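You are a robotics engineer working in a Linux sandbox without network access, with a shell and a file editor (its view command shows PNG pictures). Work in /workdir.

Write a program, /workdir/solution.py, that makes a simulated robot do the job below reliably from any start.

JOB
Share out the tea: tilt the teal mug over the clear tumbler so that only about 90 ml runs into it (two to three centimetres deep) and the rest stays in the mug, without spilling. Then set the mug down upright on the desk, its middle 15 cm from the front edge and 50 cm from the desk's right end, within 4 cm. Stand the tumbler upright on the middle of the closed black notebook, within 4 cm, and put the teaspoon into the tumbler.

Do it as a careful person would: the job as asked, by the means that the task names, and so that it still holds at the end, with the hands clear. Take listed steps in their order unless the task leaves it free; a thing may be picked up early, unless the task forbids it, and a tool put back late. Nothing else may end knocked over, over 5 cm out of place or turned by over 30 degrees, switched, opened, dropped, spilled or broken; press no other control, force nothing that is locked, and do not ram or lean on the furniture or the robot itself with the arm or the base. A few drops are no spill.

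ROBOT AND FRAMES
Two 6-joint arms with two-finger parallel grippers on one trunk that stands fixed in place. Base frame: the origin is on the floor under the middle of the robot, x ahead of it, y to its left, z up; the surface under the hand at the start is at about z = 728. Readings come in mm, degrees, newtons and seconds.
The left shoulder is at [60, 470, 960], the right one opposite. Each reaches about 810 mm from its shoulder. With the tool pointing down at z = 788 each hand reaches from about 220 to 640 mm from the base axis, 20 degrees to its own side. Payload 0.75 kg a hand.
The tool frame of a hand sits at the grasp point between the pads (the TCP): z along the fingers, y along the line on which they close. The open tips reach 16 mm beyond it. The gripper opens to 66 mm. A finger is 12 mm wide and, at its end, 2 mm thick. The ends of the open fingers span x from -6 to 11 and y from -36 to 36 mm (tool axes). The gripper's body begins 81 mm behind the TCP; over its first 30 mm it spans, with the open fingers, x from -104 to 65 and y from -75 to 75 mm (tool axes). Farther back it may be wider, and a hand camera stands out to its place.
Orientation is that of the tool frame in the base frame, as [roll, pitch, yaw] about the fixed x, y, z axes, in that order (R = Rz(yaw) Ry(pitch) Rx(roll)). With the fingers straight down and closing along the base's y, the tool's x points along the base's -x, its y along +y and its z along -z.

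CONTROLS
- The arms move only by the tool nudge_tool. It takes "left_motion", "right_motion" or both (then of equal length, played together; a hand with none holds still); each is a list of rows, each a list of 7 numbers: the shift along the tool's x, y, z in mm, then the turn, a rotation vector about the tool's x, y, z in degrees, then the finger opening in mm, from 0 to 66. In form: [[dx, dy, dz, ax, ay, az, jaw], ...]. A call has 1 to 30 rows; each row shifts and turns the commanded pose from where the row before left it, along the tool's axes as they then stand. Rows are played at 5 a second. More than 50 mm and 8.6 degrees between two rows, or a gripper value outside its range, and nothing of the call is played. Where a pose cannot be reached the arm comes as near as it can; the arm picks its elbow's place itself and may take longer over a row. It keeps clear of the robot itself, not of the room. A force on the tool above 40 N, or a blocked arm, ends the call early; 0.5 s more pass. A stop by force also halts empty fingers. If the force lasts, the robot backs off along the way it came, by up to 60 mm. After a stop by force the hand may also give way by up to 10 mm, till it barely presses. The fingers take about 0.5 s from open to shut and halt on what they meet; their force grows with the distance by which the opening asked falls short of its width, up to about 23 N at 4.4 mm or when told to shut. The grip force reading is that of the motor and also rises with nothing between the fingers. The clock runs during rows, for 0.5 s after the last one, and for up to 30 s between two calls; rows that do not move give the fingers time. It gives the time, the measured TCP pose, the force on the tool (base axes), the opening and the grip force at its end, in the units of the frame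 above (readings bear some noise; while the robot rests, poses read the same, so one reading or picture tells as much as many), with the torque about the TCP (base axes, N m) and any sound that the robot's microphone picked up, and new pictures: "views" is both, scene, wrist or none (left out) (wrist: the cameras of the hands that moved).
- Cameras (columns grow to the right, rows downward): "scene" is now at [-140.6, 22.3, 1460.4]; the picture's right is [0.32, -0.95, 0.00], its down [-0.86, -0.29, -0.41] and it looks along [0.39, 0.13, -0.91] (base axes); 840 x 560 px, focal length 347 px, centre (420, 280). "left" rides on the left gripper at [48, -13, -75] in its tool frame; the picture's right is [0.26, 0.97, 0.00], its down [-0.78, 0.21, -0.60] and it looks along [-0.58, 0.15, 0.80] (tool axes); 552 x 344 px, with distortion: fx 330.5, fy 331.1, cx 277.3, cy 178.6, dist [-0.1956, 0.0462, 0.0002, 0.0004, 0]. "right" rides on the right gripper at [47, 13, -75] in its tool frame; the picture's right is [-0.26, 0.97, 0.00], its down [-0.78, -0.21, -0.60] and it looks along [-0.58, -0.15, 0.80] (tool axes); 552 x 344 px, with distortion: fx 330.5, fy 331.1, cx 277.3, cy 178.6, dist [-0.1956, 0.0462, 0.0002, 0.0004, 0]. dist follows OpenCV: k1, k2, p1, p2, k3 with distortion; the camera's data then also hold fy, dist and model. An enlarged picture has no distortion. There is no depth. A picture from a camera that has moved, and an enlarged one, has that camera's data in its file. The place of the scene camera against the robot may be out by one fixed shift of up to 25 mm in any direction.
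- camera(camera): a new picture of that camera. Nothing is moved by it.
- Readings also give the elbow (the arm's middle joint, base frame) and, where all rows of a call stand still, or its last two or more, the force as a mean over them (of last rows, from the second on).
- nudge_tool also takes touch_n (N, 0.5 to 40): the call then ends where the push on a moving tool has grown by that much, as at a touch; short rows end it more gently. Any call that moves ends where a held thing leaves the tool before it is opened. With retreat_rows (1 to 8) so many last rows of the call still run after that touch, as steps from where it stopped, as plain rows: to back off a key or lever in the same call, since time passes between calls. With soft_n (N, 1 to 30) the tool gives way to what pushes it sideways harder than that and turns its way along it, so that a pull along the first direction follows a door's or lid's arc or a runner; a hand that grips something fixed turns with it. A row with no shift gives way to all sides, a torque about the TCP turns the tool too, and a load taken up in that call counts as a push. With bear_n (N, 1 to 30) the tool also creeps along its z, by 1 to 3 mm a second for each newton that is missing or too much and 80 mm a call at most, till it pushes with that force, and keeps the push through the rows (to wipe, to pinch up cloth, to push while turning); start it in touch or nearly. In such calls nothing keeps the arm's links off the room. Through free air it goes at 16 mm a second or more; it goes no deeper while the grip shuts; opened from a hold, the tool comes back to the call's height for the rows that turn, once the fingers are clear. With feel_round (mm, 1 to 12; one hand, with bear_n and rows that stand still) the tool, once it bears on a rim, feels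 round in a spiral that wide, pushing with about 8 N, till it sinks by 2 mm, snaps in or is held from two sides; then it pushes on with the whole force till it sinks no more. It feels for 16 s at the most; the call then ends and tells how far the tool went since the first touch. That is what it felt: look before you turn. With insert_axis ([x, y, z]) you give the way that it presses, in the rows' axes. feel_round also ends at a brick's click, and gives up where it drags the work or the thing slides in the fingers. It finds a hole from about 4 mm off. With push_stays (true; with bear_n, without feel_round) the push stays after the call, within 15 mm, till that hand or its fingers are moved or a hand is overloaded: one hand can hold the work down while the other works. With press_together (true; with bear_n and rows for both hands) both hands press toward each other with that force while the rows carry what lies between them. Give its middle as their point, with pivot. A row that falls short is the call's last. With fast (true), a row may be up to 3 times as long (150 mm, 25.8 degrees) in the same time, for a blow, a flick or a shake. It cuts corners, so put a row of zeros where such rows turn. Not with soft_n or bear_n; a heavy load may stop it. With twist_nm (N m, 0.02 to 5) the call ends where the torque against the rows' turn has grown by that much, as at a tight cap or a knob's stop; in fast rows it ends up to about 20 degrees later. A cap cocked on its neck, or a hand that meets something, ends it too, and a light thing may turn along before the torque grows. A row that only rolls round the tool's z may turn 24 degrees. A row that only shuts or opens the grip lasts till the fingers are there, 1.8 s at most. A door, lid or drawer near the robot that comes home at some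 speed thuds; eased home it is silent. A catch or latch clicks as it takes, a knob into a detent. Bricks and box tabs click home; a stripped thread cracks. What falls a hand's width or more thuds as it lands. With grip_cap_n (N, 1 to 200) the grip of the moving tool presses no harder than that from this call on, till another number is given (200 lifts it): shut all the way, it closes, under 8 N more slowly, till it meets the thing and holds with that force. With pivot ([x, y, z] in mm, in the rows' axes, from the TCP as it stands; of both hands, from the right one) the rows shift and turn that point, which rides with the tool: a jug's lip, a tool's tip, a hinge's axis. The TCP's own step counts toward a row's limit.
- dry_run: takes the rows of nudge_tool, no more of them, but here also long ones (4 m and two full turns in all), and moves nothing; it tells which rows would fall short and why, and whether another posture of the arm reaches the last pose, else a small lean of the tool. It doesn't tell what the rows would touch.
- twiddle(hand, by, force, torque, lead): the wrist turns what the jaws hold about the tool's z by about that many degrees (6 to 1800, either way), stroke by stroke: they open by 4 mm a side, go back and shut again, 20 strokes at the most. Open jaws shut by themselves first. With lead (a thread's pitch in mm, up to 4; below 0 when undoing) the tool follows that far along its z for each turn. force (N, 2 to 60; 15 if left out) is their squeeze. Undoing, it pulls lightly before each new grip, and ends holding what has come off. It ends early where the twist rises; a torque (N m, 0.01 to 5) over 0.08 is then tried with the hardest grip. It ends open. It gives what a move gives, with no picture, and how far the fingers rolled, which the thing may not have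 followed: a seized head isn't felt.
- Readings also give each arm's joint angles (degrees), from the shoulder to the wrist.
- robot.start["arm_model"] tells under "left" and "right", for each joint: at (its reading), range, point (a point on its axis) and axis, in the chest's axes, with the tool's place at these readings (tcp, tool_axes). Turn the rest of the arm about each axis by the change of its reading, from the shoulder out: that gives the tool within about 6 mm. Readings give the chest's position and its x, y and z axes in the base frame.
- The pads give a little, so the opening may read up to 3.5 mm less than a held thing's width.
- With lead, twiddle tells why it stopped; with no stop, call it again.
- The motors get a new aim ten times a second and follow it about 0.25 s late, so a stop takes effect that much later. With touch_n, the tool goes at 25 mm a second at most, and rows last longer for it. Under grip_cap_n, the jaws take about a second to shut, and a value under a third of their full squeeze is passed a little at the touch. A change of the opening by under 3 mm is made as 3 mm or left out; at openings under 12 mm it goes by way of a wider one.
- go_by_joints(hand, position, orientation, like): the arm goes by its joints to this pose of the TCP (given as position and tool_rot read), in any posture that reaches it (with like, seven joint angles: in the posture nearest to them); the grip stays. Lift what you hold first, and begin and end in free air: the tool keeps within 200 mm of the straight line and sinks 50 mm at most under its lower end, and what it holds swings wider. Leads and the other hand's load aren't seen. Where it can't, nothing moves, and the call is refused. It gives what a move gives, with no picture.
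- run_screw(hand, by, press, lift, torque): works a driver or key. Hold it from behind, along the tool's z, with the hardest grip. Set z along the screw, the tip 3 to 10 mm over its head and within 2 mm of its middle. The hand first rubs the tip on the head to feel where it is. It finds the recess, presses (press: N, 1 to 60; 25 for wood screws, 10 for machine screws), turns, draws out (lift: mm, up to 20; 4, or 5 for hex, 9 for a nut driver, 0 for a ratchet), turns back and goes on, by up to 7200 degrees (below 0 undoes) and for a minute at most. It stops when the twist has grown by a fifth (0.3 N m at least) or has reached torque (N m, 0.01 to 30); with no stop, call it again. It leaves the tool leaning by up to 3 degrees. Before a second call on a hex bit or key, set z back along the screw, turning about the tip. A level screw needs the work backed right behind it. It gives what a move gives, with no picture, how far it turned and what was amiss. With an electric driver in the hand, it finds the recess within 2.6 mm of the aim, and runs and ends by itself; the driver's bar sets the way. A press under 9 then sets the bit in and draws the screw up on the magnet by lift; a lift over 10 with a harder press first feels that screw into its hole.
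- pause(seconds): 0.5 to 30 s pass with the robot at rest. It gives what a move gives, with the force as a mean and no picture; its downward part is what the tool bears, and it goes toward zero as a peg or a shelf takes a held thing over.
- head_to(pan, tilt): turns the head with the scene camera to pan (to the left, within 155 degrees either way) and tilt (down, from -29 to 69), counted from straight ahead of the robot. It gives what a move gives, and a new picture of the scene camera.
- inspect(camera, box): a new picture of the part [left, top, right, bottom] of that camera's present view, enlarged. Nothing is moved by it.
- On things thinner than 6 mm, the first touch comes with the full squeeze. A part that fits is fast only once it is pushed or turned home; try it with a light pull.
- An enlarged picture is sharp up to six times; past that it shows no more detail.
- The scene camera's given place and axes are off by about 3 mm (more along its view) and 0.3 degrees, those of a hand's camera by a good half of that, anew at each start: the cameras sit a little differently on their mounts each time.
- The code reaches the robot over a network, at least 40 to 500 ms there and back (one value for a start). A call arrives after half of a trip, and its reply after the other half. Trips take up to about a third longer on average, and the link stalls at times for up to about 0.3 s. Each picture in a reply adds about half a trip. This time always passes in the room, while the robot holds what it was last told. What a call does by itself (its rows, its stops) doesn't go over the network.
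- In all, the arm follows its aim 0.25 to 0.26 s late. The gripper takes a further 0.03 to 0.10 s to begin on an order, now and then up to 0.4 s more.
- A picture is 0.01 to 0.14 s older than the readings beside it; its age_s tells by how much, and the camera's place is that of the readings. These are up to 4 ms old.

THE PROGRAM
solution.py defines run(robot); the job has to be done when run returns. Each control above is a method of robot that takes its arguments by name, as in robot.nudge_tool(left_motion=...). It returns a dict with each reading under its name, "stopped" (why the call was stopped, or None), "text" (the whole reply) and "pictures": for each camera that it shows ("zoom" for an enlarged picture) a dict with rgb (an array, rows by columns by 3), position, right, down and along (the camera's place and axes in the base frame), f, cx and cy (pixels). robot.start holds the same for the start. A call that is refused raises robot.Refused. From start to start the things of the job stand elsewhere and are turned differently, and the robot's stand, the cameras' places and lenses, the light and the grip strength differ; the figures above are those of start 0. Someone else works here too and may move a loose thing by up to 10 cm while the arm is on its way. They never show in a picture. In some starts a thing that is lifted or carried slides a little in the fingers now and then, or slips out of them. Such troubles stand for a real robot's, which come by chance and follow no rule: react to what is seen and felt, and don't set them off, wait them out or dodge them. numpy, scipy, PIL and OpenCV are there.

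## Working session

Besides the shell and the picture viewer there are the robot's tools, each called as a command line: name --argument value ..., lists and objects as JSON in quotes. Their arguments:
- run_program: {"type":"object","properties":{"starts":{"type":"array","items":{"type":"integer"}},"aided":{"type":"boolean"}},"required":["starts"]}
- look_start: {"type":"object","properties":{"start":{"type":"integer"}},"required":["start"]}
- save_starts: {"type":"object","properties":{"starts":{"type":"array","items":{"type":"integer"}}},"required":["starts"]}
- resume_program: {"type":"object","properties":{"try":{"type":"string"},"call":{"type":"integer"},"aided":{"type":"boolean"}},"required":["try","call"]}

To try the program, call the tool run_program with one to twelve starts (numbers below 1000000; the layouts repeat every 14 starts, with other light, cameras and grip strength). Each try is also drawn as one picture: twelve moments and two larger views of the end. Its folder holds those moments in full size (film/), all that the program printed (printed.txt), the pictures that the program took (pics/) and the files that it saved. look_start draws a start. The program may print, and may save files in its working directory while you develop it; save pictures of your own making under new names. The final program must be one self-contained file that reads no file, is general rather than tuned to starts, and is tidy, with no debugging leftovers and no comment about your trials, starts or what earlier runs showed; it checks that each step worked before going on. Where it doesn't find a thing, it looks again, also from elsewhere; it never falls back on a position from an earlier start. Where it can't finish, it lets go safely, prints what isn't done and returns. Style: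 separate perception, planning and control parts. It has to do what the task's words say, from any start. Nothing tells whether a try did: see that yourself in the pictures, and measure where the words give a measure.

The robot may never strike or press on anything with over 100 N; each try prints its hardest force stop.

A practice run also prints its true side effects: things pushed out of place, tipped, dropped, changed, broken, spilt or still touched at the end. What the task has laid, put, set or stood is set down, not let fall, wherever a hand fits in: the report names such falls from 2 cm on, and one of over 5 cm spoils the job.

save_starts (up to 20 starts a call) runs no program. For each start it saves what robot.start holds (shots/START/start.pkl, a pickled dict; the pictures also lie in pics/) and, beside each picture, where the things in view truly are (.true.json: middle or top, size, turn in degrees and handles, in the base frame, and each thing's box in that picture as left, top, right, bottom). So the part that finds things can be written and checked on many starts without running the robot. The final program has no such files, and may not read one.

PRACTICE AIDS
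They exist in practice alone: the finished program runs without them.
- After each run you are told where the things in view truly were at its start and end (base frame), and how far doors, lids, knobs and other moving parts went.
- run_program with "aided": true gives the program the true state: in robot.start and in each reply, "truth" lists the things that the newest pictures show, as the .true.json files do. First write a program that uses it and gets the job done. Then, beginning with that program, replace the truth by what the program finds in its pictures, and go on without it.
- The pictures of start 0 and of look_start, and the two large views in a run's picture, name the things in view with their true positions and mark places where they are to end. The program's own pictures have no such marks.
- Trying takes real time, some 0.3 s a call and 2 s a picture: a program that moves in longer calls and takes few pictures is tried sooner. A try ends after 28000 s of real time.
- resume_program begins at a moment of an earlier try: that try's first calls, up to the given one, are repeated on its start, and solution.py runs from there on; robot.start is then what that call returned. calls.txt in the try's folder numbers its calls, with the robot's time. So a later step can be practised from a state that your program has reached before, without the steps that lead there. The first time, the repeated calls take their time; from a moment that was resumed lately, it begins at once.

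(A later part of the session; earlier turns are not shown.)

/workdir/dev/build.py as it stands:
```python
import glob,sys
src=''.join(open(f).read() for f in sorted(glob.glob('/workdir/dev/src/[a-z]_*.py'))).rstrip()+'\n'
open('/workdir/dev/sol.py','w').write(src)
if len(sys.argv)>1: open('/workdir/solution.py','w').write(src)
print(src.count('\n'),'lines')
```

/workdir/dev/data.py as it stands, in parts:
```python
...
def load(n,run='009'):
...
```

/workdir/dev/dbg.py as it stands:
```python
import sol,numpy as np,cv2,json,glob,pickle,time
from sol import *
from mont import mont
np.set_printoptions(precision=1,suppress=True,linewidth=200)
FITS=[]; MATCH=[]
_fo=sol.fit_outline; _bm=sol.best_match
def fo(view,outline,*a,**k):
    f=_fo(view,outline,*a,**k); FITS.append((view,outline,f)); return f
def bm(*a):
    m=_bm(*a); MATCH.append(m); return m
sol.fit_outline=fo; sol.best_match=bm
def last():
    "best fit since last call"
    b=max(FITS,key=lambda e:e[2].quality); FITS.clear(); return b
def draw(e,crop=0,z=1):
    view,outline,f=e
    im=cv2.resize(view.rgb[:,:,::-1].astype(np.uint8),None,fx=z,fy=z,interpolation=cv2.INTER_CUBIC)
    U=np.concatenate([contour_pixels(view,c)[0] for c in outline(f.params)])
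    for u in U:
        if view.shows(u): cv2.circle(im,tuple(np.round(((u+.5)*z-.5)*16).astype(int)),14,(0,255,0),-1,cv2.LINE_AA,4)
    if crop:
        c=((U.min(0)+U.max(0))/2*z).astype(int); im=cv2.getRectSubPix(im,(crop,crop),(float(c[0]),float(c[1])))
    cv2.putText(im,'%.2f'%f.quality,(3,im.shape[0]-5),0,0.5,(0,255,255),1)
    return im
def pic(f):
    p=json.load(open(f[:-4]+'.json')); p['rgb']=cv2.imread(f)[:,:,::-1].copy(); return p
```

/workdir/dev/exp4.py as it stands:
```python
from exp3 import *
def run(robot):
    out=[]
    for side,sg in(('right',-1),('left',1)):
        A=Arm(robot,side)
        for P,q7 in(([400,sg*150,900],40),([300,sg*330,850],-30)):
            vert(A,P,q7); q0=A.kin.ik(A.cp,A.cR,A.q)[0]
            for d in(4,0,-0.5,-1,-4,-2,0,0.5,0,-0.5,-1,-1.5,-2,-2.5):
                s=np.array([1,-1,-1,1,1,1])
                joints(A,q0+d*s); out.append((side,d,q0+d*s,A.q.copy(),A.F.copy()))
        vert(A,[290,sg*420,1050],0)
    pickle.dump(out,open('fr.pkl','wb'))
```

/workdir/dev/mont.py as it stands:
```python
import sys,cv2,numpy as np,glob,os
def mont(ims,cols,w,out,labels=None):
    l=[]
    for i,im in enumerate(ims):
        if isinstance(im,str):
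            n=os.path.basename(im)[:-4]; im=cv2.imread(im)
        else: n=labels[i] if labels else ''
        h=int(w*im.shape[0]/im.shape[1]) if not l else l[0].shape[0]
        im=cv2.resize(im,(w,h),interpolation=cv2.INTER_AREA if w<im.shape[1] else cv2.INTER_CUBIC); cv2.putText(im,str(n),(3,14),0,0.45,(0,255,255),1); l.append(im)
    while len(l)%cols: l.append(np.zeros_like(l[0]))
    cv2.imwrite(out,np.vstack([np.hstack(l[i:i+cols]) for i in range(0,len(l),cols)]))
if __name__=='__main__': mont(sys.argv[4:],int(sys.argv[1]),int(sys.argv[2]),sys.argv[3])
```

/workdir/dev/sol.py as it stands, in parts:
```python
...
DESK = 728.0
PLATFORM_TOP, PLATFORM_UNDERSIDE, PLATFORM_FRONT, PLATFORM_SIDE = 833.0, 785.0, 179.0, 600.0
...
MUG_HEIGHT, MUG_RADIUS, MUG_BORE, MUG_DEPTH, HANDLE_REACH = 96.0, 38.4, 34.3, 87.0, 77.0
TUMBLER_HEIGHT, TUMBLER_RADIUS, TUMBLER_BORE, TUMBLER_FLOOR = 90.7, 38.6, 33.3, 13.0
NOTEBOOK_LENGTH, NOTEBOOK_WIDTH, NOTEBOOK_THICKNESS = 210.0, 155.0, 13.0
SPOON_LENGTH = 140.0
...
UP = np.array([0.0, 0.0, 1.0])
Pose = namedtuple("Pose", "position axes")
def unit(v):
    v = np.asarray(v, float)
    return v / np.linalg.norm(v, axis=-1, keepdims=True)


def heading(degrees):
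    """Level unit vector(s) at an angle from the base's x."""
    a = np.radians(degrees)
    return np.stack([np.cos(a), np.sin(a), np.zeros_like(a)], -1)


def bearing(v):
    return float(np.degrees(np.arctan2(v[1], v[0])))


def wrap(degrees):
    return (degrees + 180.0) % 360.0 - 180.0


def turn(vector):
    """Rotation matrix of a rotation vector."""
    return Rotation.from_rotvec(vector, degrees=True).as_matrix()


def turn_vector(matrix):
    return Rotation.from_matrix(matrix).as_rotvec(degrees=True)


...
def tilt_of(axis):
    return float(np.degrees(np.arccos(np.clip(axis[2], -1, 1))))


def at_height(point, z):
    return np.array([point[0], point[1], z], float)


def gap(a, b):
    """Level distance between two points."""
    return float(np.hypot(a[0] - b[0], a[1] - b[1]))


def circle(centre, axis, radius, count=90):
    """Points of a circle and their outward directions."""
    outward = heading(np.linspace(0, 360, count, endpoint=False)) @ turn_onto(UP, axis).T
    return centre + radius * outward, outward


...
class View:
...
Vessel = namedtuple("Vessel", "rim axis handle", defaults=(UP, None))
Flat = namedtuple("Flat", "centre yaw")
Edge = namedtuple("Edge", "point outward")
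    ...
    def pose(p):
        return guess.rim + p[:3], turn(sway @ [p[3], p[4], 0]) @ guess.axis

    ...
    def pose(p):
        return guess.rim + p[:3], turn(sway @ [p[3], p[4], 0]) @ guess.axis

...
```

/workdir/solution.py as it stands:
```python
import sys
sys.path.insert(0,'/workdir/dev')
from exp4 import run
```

```bash
cd /workdir/dev
cat > src/d_plan.py <<'E'
# ======================================================================================
# Planning: the arms' kinematics and free room
# ======================================================================================

SHOULDERS = {"left": np.array([60.0, 470.0, 960.0]), "right": np.array([60.0, -470.0, 960.0])}
UPPER_ARM, FOREARM, WRIST_TO_TCP, ELBOW_SET = 305.9, 300.0, 200.0, 11.3
JOINT_LOW = np.array([-170.0, -100.0, 18.0, -172.0, -102.0, -172.0])
JOINT_HIGH = np.array([170.0, 67.0, 165.0, 172.0, 122.0, 172.0])
FINGER_TIP = 16.0
HAND_BODY = np.array([*product((-104, -60, -20, 20, 65), (-75, -25, 25, 75), (-81, -111)),
                      *product((-45, 45), (-45, 45), (-160, -220))], float)
FINGERS = np.array([*product([0], (-22, 22), (16, -20)), *product((-15, 15), (-40, 40), [-55])], float)
FREE_DEPTH = 420.0  # the monitor and the speakers stand farther from the desk's front edge


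def about_z(degrees):
    c, s = np.cos(np.radians(degrees)), np.sin(np.radians(degrees))
    return np.array([[c, -s, 0], [s, c, 0], [0, 0, 1]])


def about_y(degrees):
    c, s = np.cos(np.radians(degrees)), np.sin(np.radians(degrees))
    return np.array([[c, 0, s], [0, 1, 0], [-s, 0, c]])


def compose(a, b):
    return Pose(a.position + a.axes @ b.position, a.axes @ b.axes)


def invert(pose):
    return Pose(-pose.axes.T @ pose.position, pose.axes.T)


def moved(pose, shift):
    return Pose(pose.position + shift, pose.axes)


def wrist_of(tool):
    return tool.position - WRIST_TO_TCP * tool.axes[:, 2]


def tool_pose(side, joints):
    base = about_z(joints[0])
    upper, fore = base @ about_y(joints[1] + ELBOW_SET), base @ about_y(joints[1] + joints[2])
    axes = fore @ about_z(joints[3]) @ about_y(joints[4]) @ about_z(joints[5])
    return Pose(SHOULDERS[side] + UPPER_ARM * upper[:, 2] + FOREARM * fore[:, 2] + WRIST_TO_TCP * axes[:, 2], axes)


def joints_for(side, tool, near=(0, 0, 0, 0, 90, 0)):
    """The posture for a tool pose that is nearest to another, or None where there is none."""
    wrist = wrist_of(tool) - SHOULDERS[side]
    span = np.linalg.norm(wrist)
    bend = (span ** 2 - UPPER_ARM ** 2 - FOREARM ** 2) / (2 * UPPER_ARM * FOREARM)
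    if abs(bend) >= 1:
        return None
    raised = np.arccos((UPPER_ARM ** 2 + span ** 2 - FOREARM ** 2) / (2 * UPPER_ARM * span))
    arm = [bearing(wrist), np.degrees(np.arccos(wrist[2] / span) - raised) - ELBOW_SET, np.degrees(np.arccos(bend)) + ELBOW_SET]
    m = (about_z(arm[0]) @ about_y(arm[1] + arm[2])).T @ tool.axes
    roll, pitch, spin = np.degrees([np.arctan2(m[1, 2], m[0, 2]), np.arccos(np.clip(m[2, 2], -1, 1)), np.arctan2(m[2, 1], -m[2, 0])])
    joints = min(np.r_[arm, roll, pitch, spin], np.r_[arm, wrap(roll + 180), -pitch, wrap(spin + 180)],
                 key=lambda q: abs(wrap(q[3] - near[3])) + abs(q[4] - near[4]))
    return joints if (joints > JOINT_LOW).all() and (joints < JOINT_HIGH).all() else None


def strain(joints):
    """Grows from 0 as a posture nears a joint's end, the stretched elbow or the straight wrist."""
    room = np.minimum(joints - JOINT_LOW, JOINT_HIGH - joints) / [20, 10, 40, 20, 15, 15]
    return float((np.maximum(1 - np.r_[room, abs(joints[4]) / 25], 0) ** 2).sum())


class Room:
    """What a hand has to keep clear of: the desk, the platform, the desk's back and the vessels."""

    def __init__(self, front=None, vessels=()):
        self.front = front
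        self.posts = [(vessel.rim, MUG_RADIUS) for vessel in vessels]
        self.posts += [(v.rim + (HANDLE_REACH - 16) * heading(v.handle) - 8 * UP, 16.0) for v in vessels if v.handle is not None]

    def distance(self, points):
        """The least distance from these points to anything but the desk's top."""
        x, y, z = points.T
        distances = [np.max([x - PLATFORM_FRONT, np.abs(y) - PLATFORM_SIDE, z - PLATFORM_TOP], 0)]
        distances += [np.maximum(np.hypot(x - top[0], y - top[1]) - radius, z - top[2]) for top, radius in self.posts]
        if self.front is not None:
            distances.append(FREE_DEPTH + (points - self.front.point) @ heading(self.front.outward))
        return float(np.min(distances))

    def clearance(self, tool, fingers=True):
        body = tool.position + HAND_BODY @ tool.axes.T
        tips = tool.position + FINGERS @ tool.axes.T
        return min(self.distance(np.vstack([body, tips]) if fingers else body), body[:, 2].min() - DESK - NOTEBOOK_THICKNESS)

    def crowding(self, tool, fingers=True):
        """Grows from 0 as the hand comes near something; endless where it would touch."""
        clearance = self.clearance(tool, fingers)
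        return np.inf if clearance < 2 else max(1 - clearance / 35, 0) ** 2


def track(side, tools, joints):
    """The postures that follow these tool poses on from a posture, or None."""
    path = [joints]
    for tool in tools:
        joints = joints_for(side, tool, joints)
        if joints is None or np.abs(joints - path[-1]).max() > 40:
            return None
        path.append(joints)
    return np.array(path)


def straight(side, joints, target):
    start = tool_pose(side, joints)
    shift, twist = target.position - start.position, turn_vector(target.axes @ start.axes.T)
    return track(side, (Pose(start.position + t * shift, turn(t * twist) @ start.axes) for t in np.linspace(0, 1, 13)[1:]), joints)


def swing(side, joints, target, room):
    """A way from posture to posture for the empty hand, arched as high as it needs to be."""
    t = np.linspace(0, 1, 25)[:, None]
    paths = [joints + t * (target - joints) - arch * np.sin(np.pi * t) * [0, 1, 0, 0, 0, 0] for arch in (0, 6, 12, 20)]
    clearances = [min(room.clearance(tool_pose(side, q)) for q in path[1:-1]) for path in paths]
    return paths[int(np.argmax(np.minimum(clearances, 35)))]


def carry(side, joints, grip, target):
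    """A way on which a held thing turns about the vertical and tilts as little and as late as it can."""
    start = compose(tool_pose(side, joints), invert(grip))
    first, last = bearing(start.axes[:, 0]), bearing(target.axes[:, 0])
    leaning = about_z(-first) @ start.axes
    tilting = turn_vector(about_z(-last) @ target.axes @ leaning.T)
    spin = wrap(last - first)
    lateness = (2, 1, 0.6) if tilt_of(target.axes[:, 2]) > tilt_of(start.axes[:, 2]) else (0.6, 1, 2)
    for angle, power in product((spin, spin - np.copysign(360, spin)), lateness):
        poses = (Pose(start.position + t * (target.position - start.position),
                      about_z(first + t * angle) @ turn(t ** power * tilting) @ leaning) for t in np.linspace(0, 1, 31)[1:])
        path = track(side, (compose(pose, grip) for pose in poses), joints)
        if path is not None and max(map(strain, path)) < max(strain(path[0]), strain(path[-1])) + 0.5:
            return path
    return None


def cheapest(options):
    """The feasible ones of (cost, choice) pairs, the cheapest first."""
    return sorted((option for option in options if np.isfinite(option[0])), key=lambda option: option[0])


def posture_cost(side, tool, room, rise, fingers=True):
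    """How awkward it is to come down to a tool pose from a rise above it."""
    high, low = joints_for(side, moved(tool, rise * UP)), joints_for(side, tool)
    if high is None or low is None or np.abs(high - low).max() > 60:
        return np.inf
    return max(strain(high), strain(low)) + room.crowding(tool, fingers)


# ======================================================================================
# Planning: grips, the pour and the places
# ======================================================================================
# A vessel's frame lies at the middle of its rim, with z along its axis and x toward the
# fingers. The spoon's frame lies under its middle, with x toward the bowl. A grip is the
# tool's pose in the frame of what it holds.

Grasp = namedtuple("Grasp", "side frame grip")
RIM_BITE, HOVER, CARRY_GAP = 12.0, 65.0, 30.0
SPOON_BITE = -35.0


def upright(position, facing):
    return Pose(np.asarray(position, float), about_z(facing))


def rim_grip(lean, flip):
    """One finger inside the wall and one outside, the hand leaning along the rim."""
    axes = about_z(90 * flip - 180) @ about_y(180 + lean)
    return Pose(np.array([MUG_RADIUS - 2, 0, -RIM_BITE]), axes)


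def grip_of(vessel, tool):
    """The grip with which a tool at this pose holds this vessel."""
    across = unit(np.cross(vessel.axis, tool.position - vessel.rim))
    return compose(invert(Pose(vessel.rim, np.stack([np.cross(across, vessel.axis), across, vessel.axis], 1))), tool)


def rim_grasps(vessel, room, rise):
    """The ways to take a vessel by its rim, the easiest first."""
    facings = np.arange(0, 360, 15) if vessel.handle is None else vessel.handle + np.array([-110, -90, -70, 70, 90, 110])
    options = []
    for side, flip, lean, facing in product(SHOULDERS, (1, -1), (0, -15, 15, -25, 25, -35, 35, -45, 45), facings):
        grasp = Grasp(side, upright(vessel.rim, facing), rim_grip(lean, flip))
        in_view = flip == (1 if side == "right" else -1)
        cost = posture_cost(side, compose(grasp.frame, grasp.grip), room, rise)
        options.append((cost + (lean / (60 if lean > 0 else 45)) ** 2 + 0.05 * (not in_view), grasp))
    return cheapest(options)


def set_down_way(side, joints, grip, spots, room, rise):
    """Cost, frame and way for standing a held vessel at one of some frames, coming from a rise above."""
    start = bearing(compose(tool_pose(side, joints), invert(grip)).axes[:, 0])
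    options = cheapest((cost + posture_cost(side, compose(frame, grip), room, rise)
                        + 0.1 * abs(wrap(bearing(frame.axes[:, 0]) - start)) / 90, frame) for cost, frame in spots)
    for cost, frame in options[:6]:
        way = carry(side, joints, grip, moved(frame, rise * UP))
        if way is not None and straight(side, way[-1], compose(frame, grip)) is not None:
            return cost, frame, way
    return None


def mug_spots(goal, handle_offset, room):
    """Frames that put the mug, handle included, on its goal or as near to it as there is room."""
    spots = []
    for facing, shift in product(np.arange(0, 360, 20), [np.zeros(3), *(d * heading(a) for d in (20, 60) for a in range(0, 360, 45))]):
        handle = heading(facing + handle_offset)
        rim = at_height(goal, DESK + MUG_HEIGHT) - (HANDLE_REACH - MUG_RADIUS) / 4 * handle + shift
        outline = np.vstack([circle(rim, UP, MUG_RADIUS, 12)[0], rim + HANDLE_REACH * handle]) - 50 * UP
        free = room.distance(outline)
        if free > 10:
            spots.append((np.linalg.norm(shift) / 20 + max(1 - free / 50, 0), upright(rim, facing)))
    return sorted(spots, key=lambda spot: spot[0])[:40]


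def plan_transfer(vessel, spots, room, rise):
    """The grasp with which one hand best takes a vessel to one of some frames."""
    places, plans = {}, []
    for cost, grasp in rim_grasps(vessel, room, rise):
        kind = (grasp.side, grasp.grip.axes.round(2).tobytes())
        if kind not in places:
            places[kind] = min(extra + posture_cost(grasp.side, compose(frame, grasp.grip), room, rise) for extra, frame in spots)
        plans.append((cost + places[kind], grasp))
    for _, grasp in cheapest(plans)[:12]:
        lifted = joints_for(grasp.side, moved(compose(grasp.frame, grasp.grip), rise * UP))
        if set_down_way(grasp.side, lifted, grasp.grip, spots, room, rise):
            return grasp
    return None


def mug_holds(tilt):
    """How much tea stays in the mug at a tilt."""
    x = (np.arange(100) + 0.5) / 50 * MUG_BORE - MUG_BORE
    depth = np.maximum(MUG_DEPTH - (MUG_BORE - x) * np.tan(np.radians(tilt)), 0)
    return float((2 * np.sqrt(MUG_BORE ** 2 - x ** 2) * depth).mean() * 2 * MUG_BORE / 1000)


def tilt_holding(volume):
    tilts = np.arange(89.0, 9.0, -1.0)
    return float(np.interp(volume, [mug_holds(tilt) for tilt in tilts], tilts))


def pour_frame(tumbler, facing, tilt, rise=0.0):
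    """The mug's frame with its lip over the tumbler and its side just clear of the glass."""
    height = max(35 / np.tan(np.radians(tilt)) + 13, 24) + rise
    axes = about_z(facing) @ about_y(-tilt)
    return Pose(tumbler.rim + 4 * heading(facing) + height * UP + MUG_RADIUS * axes[:, 0], axes)


def ready_frame(tumbler, facing, tilt):
    """Like pour_frame, but with all of the mug above the glass."""
    frame = pour_frame(tumbler, facing, tilt)
    lowest = frame.position - MUG_RADIUS * frame.axes[:, 0] - MUG_HEIGHT * frame.axes[:, 2]
    return moved(frame, (tumbler.rim[2] + CARRY_GAP - lowest[2]) * UP)


def pour_tilts(start, end):
    """The tilt row by row: briskly past the first drops, a short hold, and quickly back."""
    forth = np.linspace(start, end, int(np.ceil((end - start) / 2.3)) + 1)[1:]
    return np.r_[forth, [end] * 5, np.linspace(end, start - 4, 7)[1:]]


def pour_way(side, joints, grip, tumbler, tilt, room, eye):
    """The side from which the held mug best pours, seen side-on from the eye, and the way there."""
    sight = bearing(tumbler.rim - eye)
    options = []
    for facing in np.arange(0, 360, 10):
        frames = [ready_frame(tumbler, facing, tilt), *(pour_frame(tumbler, facing, t) for t in np.linspace(tilt + 8, 92, 12))]
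        tools = [compose(frame, grip) for frame in frames]
        first = joints_for(side, tools[0])
        path = None if first is None else track(side, tools, first)
        if path is not None:
            hurry = np.abs(np.diff(path[2:], axis=0)).max() / 20
            cost = max(map(strain, path)) + max(map(room.crowding, tools)) + hurry + np.cos(np.radians(facing - sight)) ** 2
            options.append((cost, (facing, frames[0], first)))
    for cost, (facing, frame, first) in cheapest(options)[:4]:
        way = carry(side, joints, grip, frame)
        if way is not None and np.abs(way[-1] - first).max() < 1:
            return cost, facing, way
    return None


def plan_pour(mug, tumbler, goal, tilt, room, eye):
    """The grasp with which one hand takes the mug, pours from it and stands it on its goal."""
    rise = TUMBLER_HEIGHT + CARRY_GAP
    beside = Room(room.front, [tumbler])
    for _, grasp in [option for option in rim_grasps(mug, beside, rise) if gap(goal, SHOULDERS[option[1].side]) < 620][:20]:
        lifted = joints_for(grasp.side, moved(compose(grasp.frame, grasp.grip), rise * UP))
        if pour_way(grasp.side, lifted, grasp.grip, tumbler, tilt, beside, eye):
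            return grasp
    return None


def spoon_grip(lean):
    """The finger tips on the desk at either edge of the handle, pointing toward the bowl by a lean."""
    axes = about_y(180 - lean)
    corner = abs(np.sin(np.radians(lean))) * 6
    return Pose(np.array([SPOON_BITE, 0, corner]) - FINGER_TIP * axes[:, 2], axes)


def spoon_frame(tumbler, facing, slope):
    """The spoon's frame where it stands in the tumbler, its bowl's tip just above the floor."""
    axes = about_z(facing) @ about_y(slope)
    tip = tumbler.rim + (TUMBLER_FLOOR + 3 - TUMBLER_HEIGHT) * UP + 0.55 * (90 - slope) * heading(facing)
    return Pose(tip - axes @ [SPOON_LENGTH / 2, 0, 8], axes)


def spoon_entry(tumbler, facing, slope):
    """The spoon's frame with the bowl's tip above the middle of the tumbler."""
    axes = spoon_frame(tumbler, facing, slope).axes
    return Pose(tumbler.rim + CARRY_GAP * UP - axes @ [SPOON_LENGTH / 2 - 8, 0, 8], axes)


def spoon_way(side, joints, grip, tumbler, room):
    """Cost, facing, slope and way for bringing the held spoon over the tumbler."""
    options = []
    for facing, slope in product(np.arange(0, 360, 15), (60, 68, 76)):
        high, low = (compose(frame(tumbler, facing, slope), grip) for frame in (spoon_entry, spoon_frame))
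        first = joints_for(side, high)
        path = None if first is None else straight(side, first, low)
        if path is not None:
            options.append((max(map(strain, path)) + room.crowding(low, False) + (76 - slope) / 80, (facing, slope)))
    for cost, (facing, slope) in cheapest(options)[:12]:
        way = carry(side, joints, grip, spoon_entry(tumbler, facing, slope))
        if way is not None and straight(side, way[-1], compose(spoon_frame(tumbler, facing, slope), grip)) is not None:
            return cost, facing, slope, way
    return None


def plan_spoon(spoon, tumbler, room, rise):
    """The grasp with which one hand takes the spoon and stands it in the tumbler."""
    options = []
    for side, lean, askew in product(SHOULDERS, (20, 10, 0, -10, -20, -30), (0, -7, 7, -14, 14)):
        grasp = Grasp(side, upright(spoon.centre, spoon.yaw + askew), spoon_grip(lean))
        cost = posture_cost(side, compose(grasp.frame, grasp.grip), room, rise)
        options.append((cost + (20 - lean) / 100 + (askew / 14) ** 2, grasp))
    for _, grasp in cheapest(options)[:10]:
        lifted = joints_for(grasp.side, moved(compose(grasp.frame, grasp.grip), rise * UP))
        if spoon_way(grasp.side, lifted, grasp.grip, tumbler, room):
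            return grasp
    return None


def looking_tool(side, camera, facing, room):
    """A posture with the fingers down and the hand's camera near a place, looking about this way."""
    tools = (Pose(camera - 75 * UP + 48 * heading(facing + askew), about_z(facing + askew) @ about_y(180)) for askew in (0, -20, 20, -40, 40))
    postures = (joints_for(side, tool) for tool in tools if room.clearance(tool) > 20)
    return next((joints for joints in postures if joints is not None and strain(joints) < 0.5), None)


E
python build.py; cat > t5.py <<'E'
from dbg import *
L={}
for i in range(14):
    s=pickle.load(open(f'../shots/{i}/start.pkl','rb')); T={t['name']:t for f in glob.glob(f'../shots/{i}/pics/*.true.json') for t in json.load(open(f))['things']}
    L[i]=T
    if i<2:
        for side,sg in(('left',[-1,1,1,-1,1,-1]),('right',[1]*6)):
            q=np.array(s[side+'_joint angles'])[[0,1,3,4,5,6]]*sg; p=tool_pose(side,q); print(p.position-s[side+'_position'],turn_vector(p.axes@Rotation.from_euler('xyz',s[side+'_tool_rot'],degrees=True).as_matrix().T),joints_for(side,p)-q)
pickle.dump(L,open('layouts.pkl','wb'))
print([(i,[k for k in('mug','tumbler','notebook','teaspoon','desk front') if k not in T]) for i,T in L.items()])
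for side,sg in(('left',[-1,1,1,-1,1,-1]),('right',[1]*6)):
    m=s['arm_model'][side]; print(side,np.round(m['axis'],2)[[3,4,5,6]].tolist(),np.round(m['tool_axes'],2)[2])
E
python t5.py
```

```text
904 lines
[ 0.5 -0.1 -0.4] [0.  0.1 0. ] [ 0.  0. -0.  0.  0.  0.]
[ 0.4  0.5 -0.2] [-0.  0. -0.] [ 0.  0. -0.  0.  0.  0.]
[-0.1 -0.4 -0.5] [-0.   0.  -0.1] [-0.  0.  0. -0. -0. -0.]
[ 0.2  0.3 -0.3] [0. 0. 0.] [ 0. -0.  0.  0. -0.  0.]
[(0, []), (1, []), (2, []), (3, []), (4, []), (5, []), (6, []), (7, []), (8, []), (9, []), (10, []), (11, []), (12, []), (13, [])]
left [[0.87, 0.48, 0.0], [-0.47, 0.84, -0.26], [0.87, 0.48, 0.0], [0.01, -0.01, 1.0]] [-0.  0. -1.]
right [[-0.65, 0.76, 0.0], [0.76, 0.65, -0.01], [-0.65, 0.76, 0.0], [-0.01, -0.01, -1.0]] [-0. -0. -1.]
```

```bash
cd /workdir/dev; cat > t6.py <<'E'
from dbg import *
L=pickle.load(open('layouts.pkl','rb')); eye=np.array([-130,0,1460.])
np.set_printoptions(precision=0)
def desc(g):
    t=compose(g.frame,g.grip); return f"{g.side[0]} face {bearing(g.frame.axes[:,0]):4.0f} lean {np.degrees(np.arcsin(-t.axes[2,0])):3.0f} flip {g.grip.axes[0,1]:2.0f}"
for i,T in L.items():
    t0=time.time(); m=T['mug']; mug=Vessel(at_height(np.array(m['centre'])-19*heading(m['yaw']),824),UP,m['yaw']); tum=Vessel(at_height(T['tumbler']['centre'],818.7))
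    G=T['desk front']['yaw']; d=np.array(T['desk front']['top']); front=Edge(d+130*heading(G-90),G-90); goal=d+20*heading(G+90)+170*heading(G)
    room=Room(front,[tum]); g=plan_pour(mug,tum,goal,35,Room(front),eye)
    q=joints_for(g.side,moved(compose(g.frame,g.grip),120*UP)); c,f,way=pour_way(g.side,q,g.grip,tum,35,room,eye)
    ho=wrap(mug.handle-bearing(g.frame.axes[:,0])); c2,fr,w2=set_down_way(g.side,way[-1],g.grip,mug_spots(goal,ho,room),room,120)
    s=f"{i:2} MUG {desc(g)} pour {c:.1f} {f} set {c2:.1f} {gap(fr.position,goal):.0f}"
    mug2=Vessel(fr.position,UP,bearing(fr.axes[:,0])+ho); room=Room(front,[mug2]); nb=at_height(T['notebook']['centre'],741+90.7)
    spots=[(0,upright(nb,a)) for a in range(0,360,15)]; g=plan_transfer(tum,spots,room,55)
    if g:
        q=joints_for(g.side,moved(compose(g.frame,g.grip),55*UP)); c,fr,w=set_down_way(g.side,q,g.grip,spots,room,55); s+=f" | TUM {desc(g)} {posture_cost(g.side,compose(g.frame,g.grip),room,55):.1f} {c:.1f}"
    else: s+=' | TUM none'
    tum2=Vessel(nb); room=Room(front,[mug2,tum2]); sp=Flat(at_height(T['teaspoon']['centre'],DESK),T['teaspoon']['yaw']); g=plan_spoon(sp,tum2,room,130)
    if g:
        q=joints_for(g.side,moved(compose(g.frame,g.grip),130*UP)); c,f,sl,w=spoon_way(g.side,q,g.grip,tum2,room); t=compose(spoon_frame(tum2,f,sl),g.grip)
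        s+=f" | SP {desc(g)[:20]} {posture_cost(g.side,compose(g.frame,g.grip),room,130):.1f} in {c:.1f} f{f} s{sl} clr{room.clearance(t,False):.0f}"
    else: s+=' | SP none'
    print(s,f'{time.time()-t0:.0f}s')
E
python t6.py
```

```text
 0 MUG r face  157 lean   0 flip  1 pour 0.8 100 set 0.0 10 | TUM r face   90 lean -15 flip  1 0.0 0.2 | SP l face -180 lean  10 0.1 in 0.0 f45 s76 clr47 1s
 1 MUG r face  -30 lean   0 flip  1 pour 0.6 90 set 0.0 10 | TUM r face   45 lean -15 flip  1 0.0 0.1 | SP l face -111 lean  20 0.0 in 0.0 f30 s76 clr55 1s
 2 MUG r face    2 lean   0 flip  1 pour 0.6 110 set 0.0 10 | TUM l face   75 lean   0 flip -1 0.0 0.0 | SP l face  103 lean   0 0.0 in 0.0 f45 s76 clr39 1s
 3 MUG r face   66 lean   0 flip  1 pour 0.5 100 set 0.0 10 | TUM l face   60 lean -25 flip -1 0.0 0.0 | SP l face  -56 lean  20 0.1 in 0.0 f30 s76 clr55 1s
 4 MUG r face  155 lean   0 flip  1 pour 0.8 100 set 0.0 10 | TUM l face  150 lean -25 flip  1 0.0 0.0 | SP l face  -27 lean -20 0.0 in 0.4 f45 s60 clr18 1s
 5 MUG r face  -24 lean   0 flip  1 pour 0.6 100 set 0.0 10 | TUM l face   60 lean -15 flip -1 0.0 0.0 | SP l face  -66 lean -20 0.3 in 0.4 f45 s60 clr18 1s
 6 MUG r face  -87 lean   0 flip  1 pour 0.6 110 set 0.0 10 | TUM l face   90 lean   0 flip -1 0.0 0.0 | SP l face -107 lean  20 0.1 in 0.0 f30 s76 clr40 1s
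 7 MUG r face   53 lean   0 flip  1 pour 0.6 100 set 0.0 10 | TUM l face  120 lean   0 flip -1 0.0 0.0 | SP l face   -7 lean   0 0.0 in 0.0 f30 s76 clr39 1s
 8 MUG r face -138 lean   0 flip  1 pour 0.7 100 set 0.0 10 | TUM r face   75 lean -25 flip  1 0.0 0.2 | SP l face   68 lean  20 0.0 in 0.0 f60 s76 clr55 1s
 9 MUG r face  111 lean   0 flip  1 pour 0.5 90 set 0.1 10 | TUM r face   30 lean -25 flip  1 0.0 0.5 | SP l face  128 lean -20 0.8 in 0.4 f90 s60 clr18 1s
10 MUG r face   29 lean   0 flip  1 pour 0.6 100 set 0.0 10 | TUM l face  120 lean   0 flip -1 0.1 0.0 | SP l face  -72 lean  20 0.0 in 0.0 f30 s76 clr55 1s
11 MUG r face   -8 lean   0 flip  1 pour 0.6 110 set 0.0 10 | TUM l face   60 lean   0 flip -1 0.0 0.0 | SP l face   77 lean  20 0.0 in 0.0 f30 s76 clr47 1s
12 MUG r face   -9 lean   0 flip  1 pour 0.5 100 set 0.0 10 | TUM l face   75 lean   0 flip -1 0.0 0.0 | SP l face  129 lean  20 0.5 in 0.0 f30 s76 clr55 1s
13 MUG r face  111 lean   0 flip  1 pour 0.6 100 set 0.0 10 | TUM l face  120 lean   0 flip -1 0.0 0.0 | SP l face -136 lean  20 0.0 in 0.0 f30 s76 clr41 1s
```

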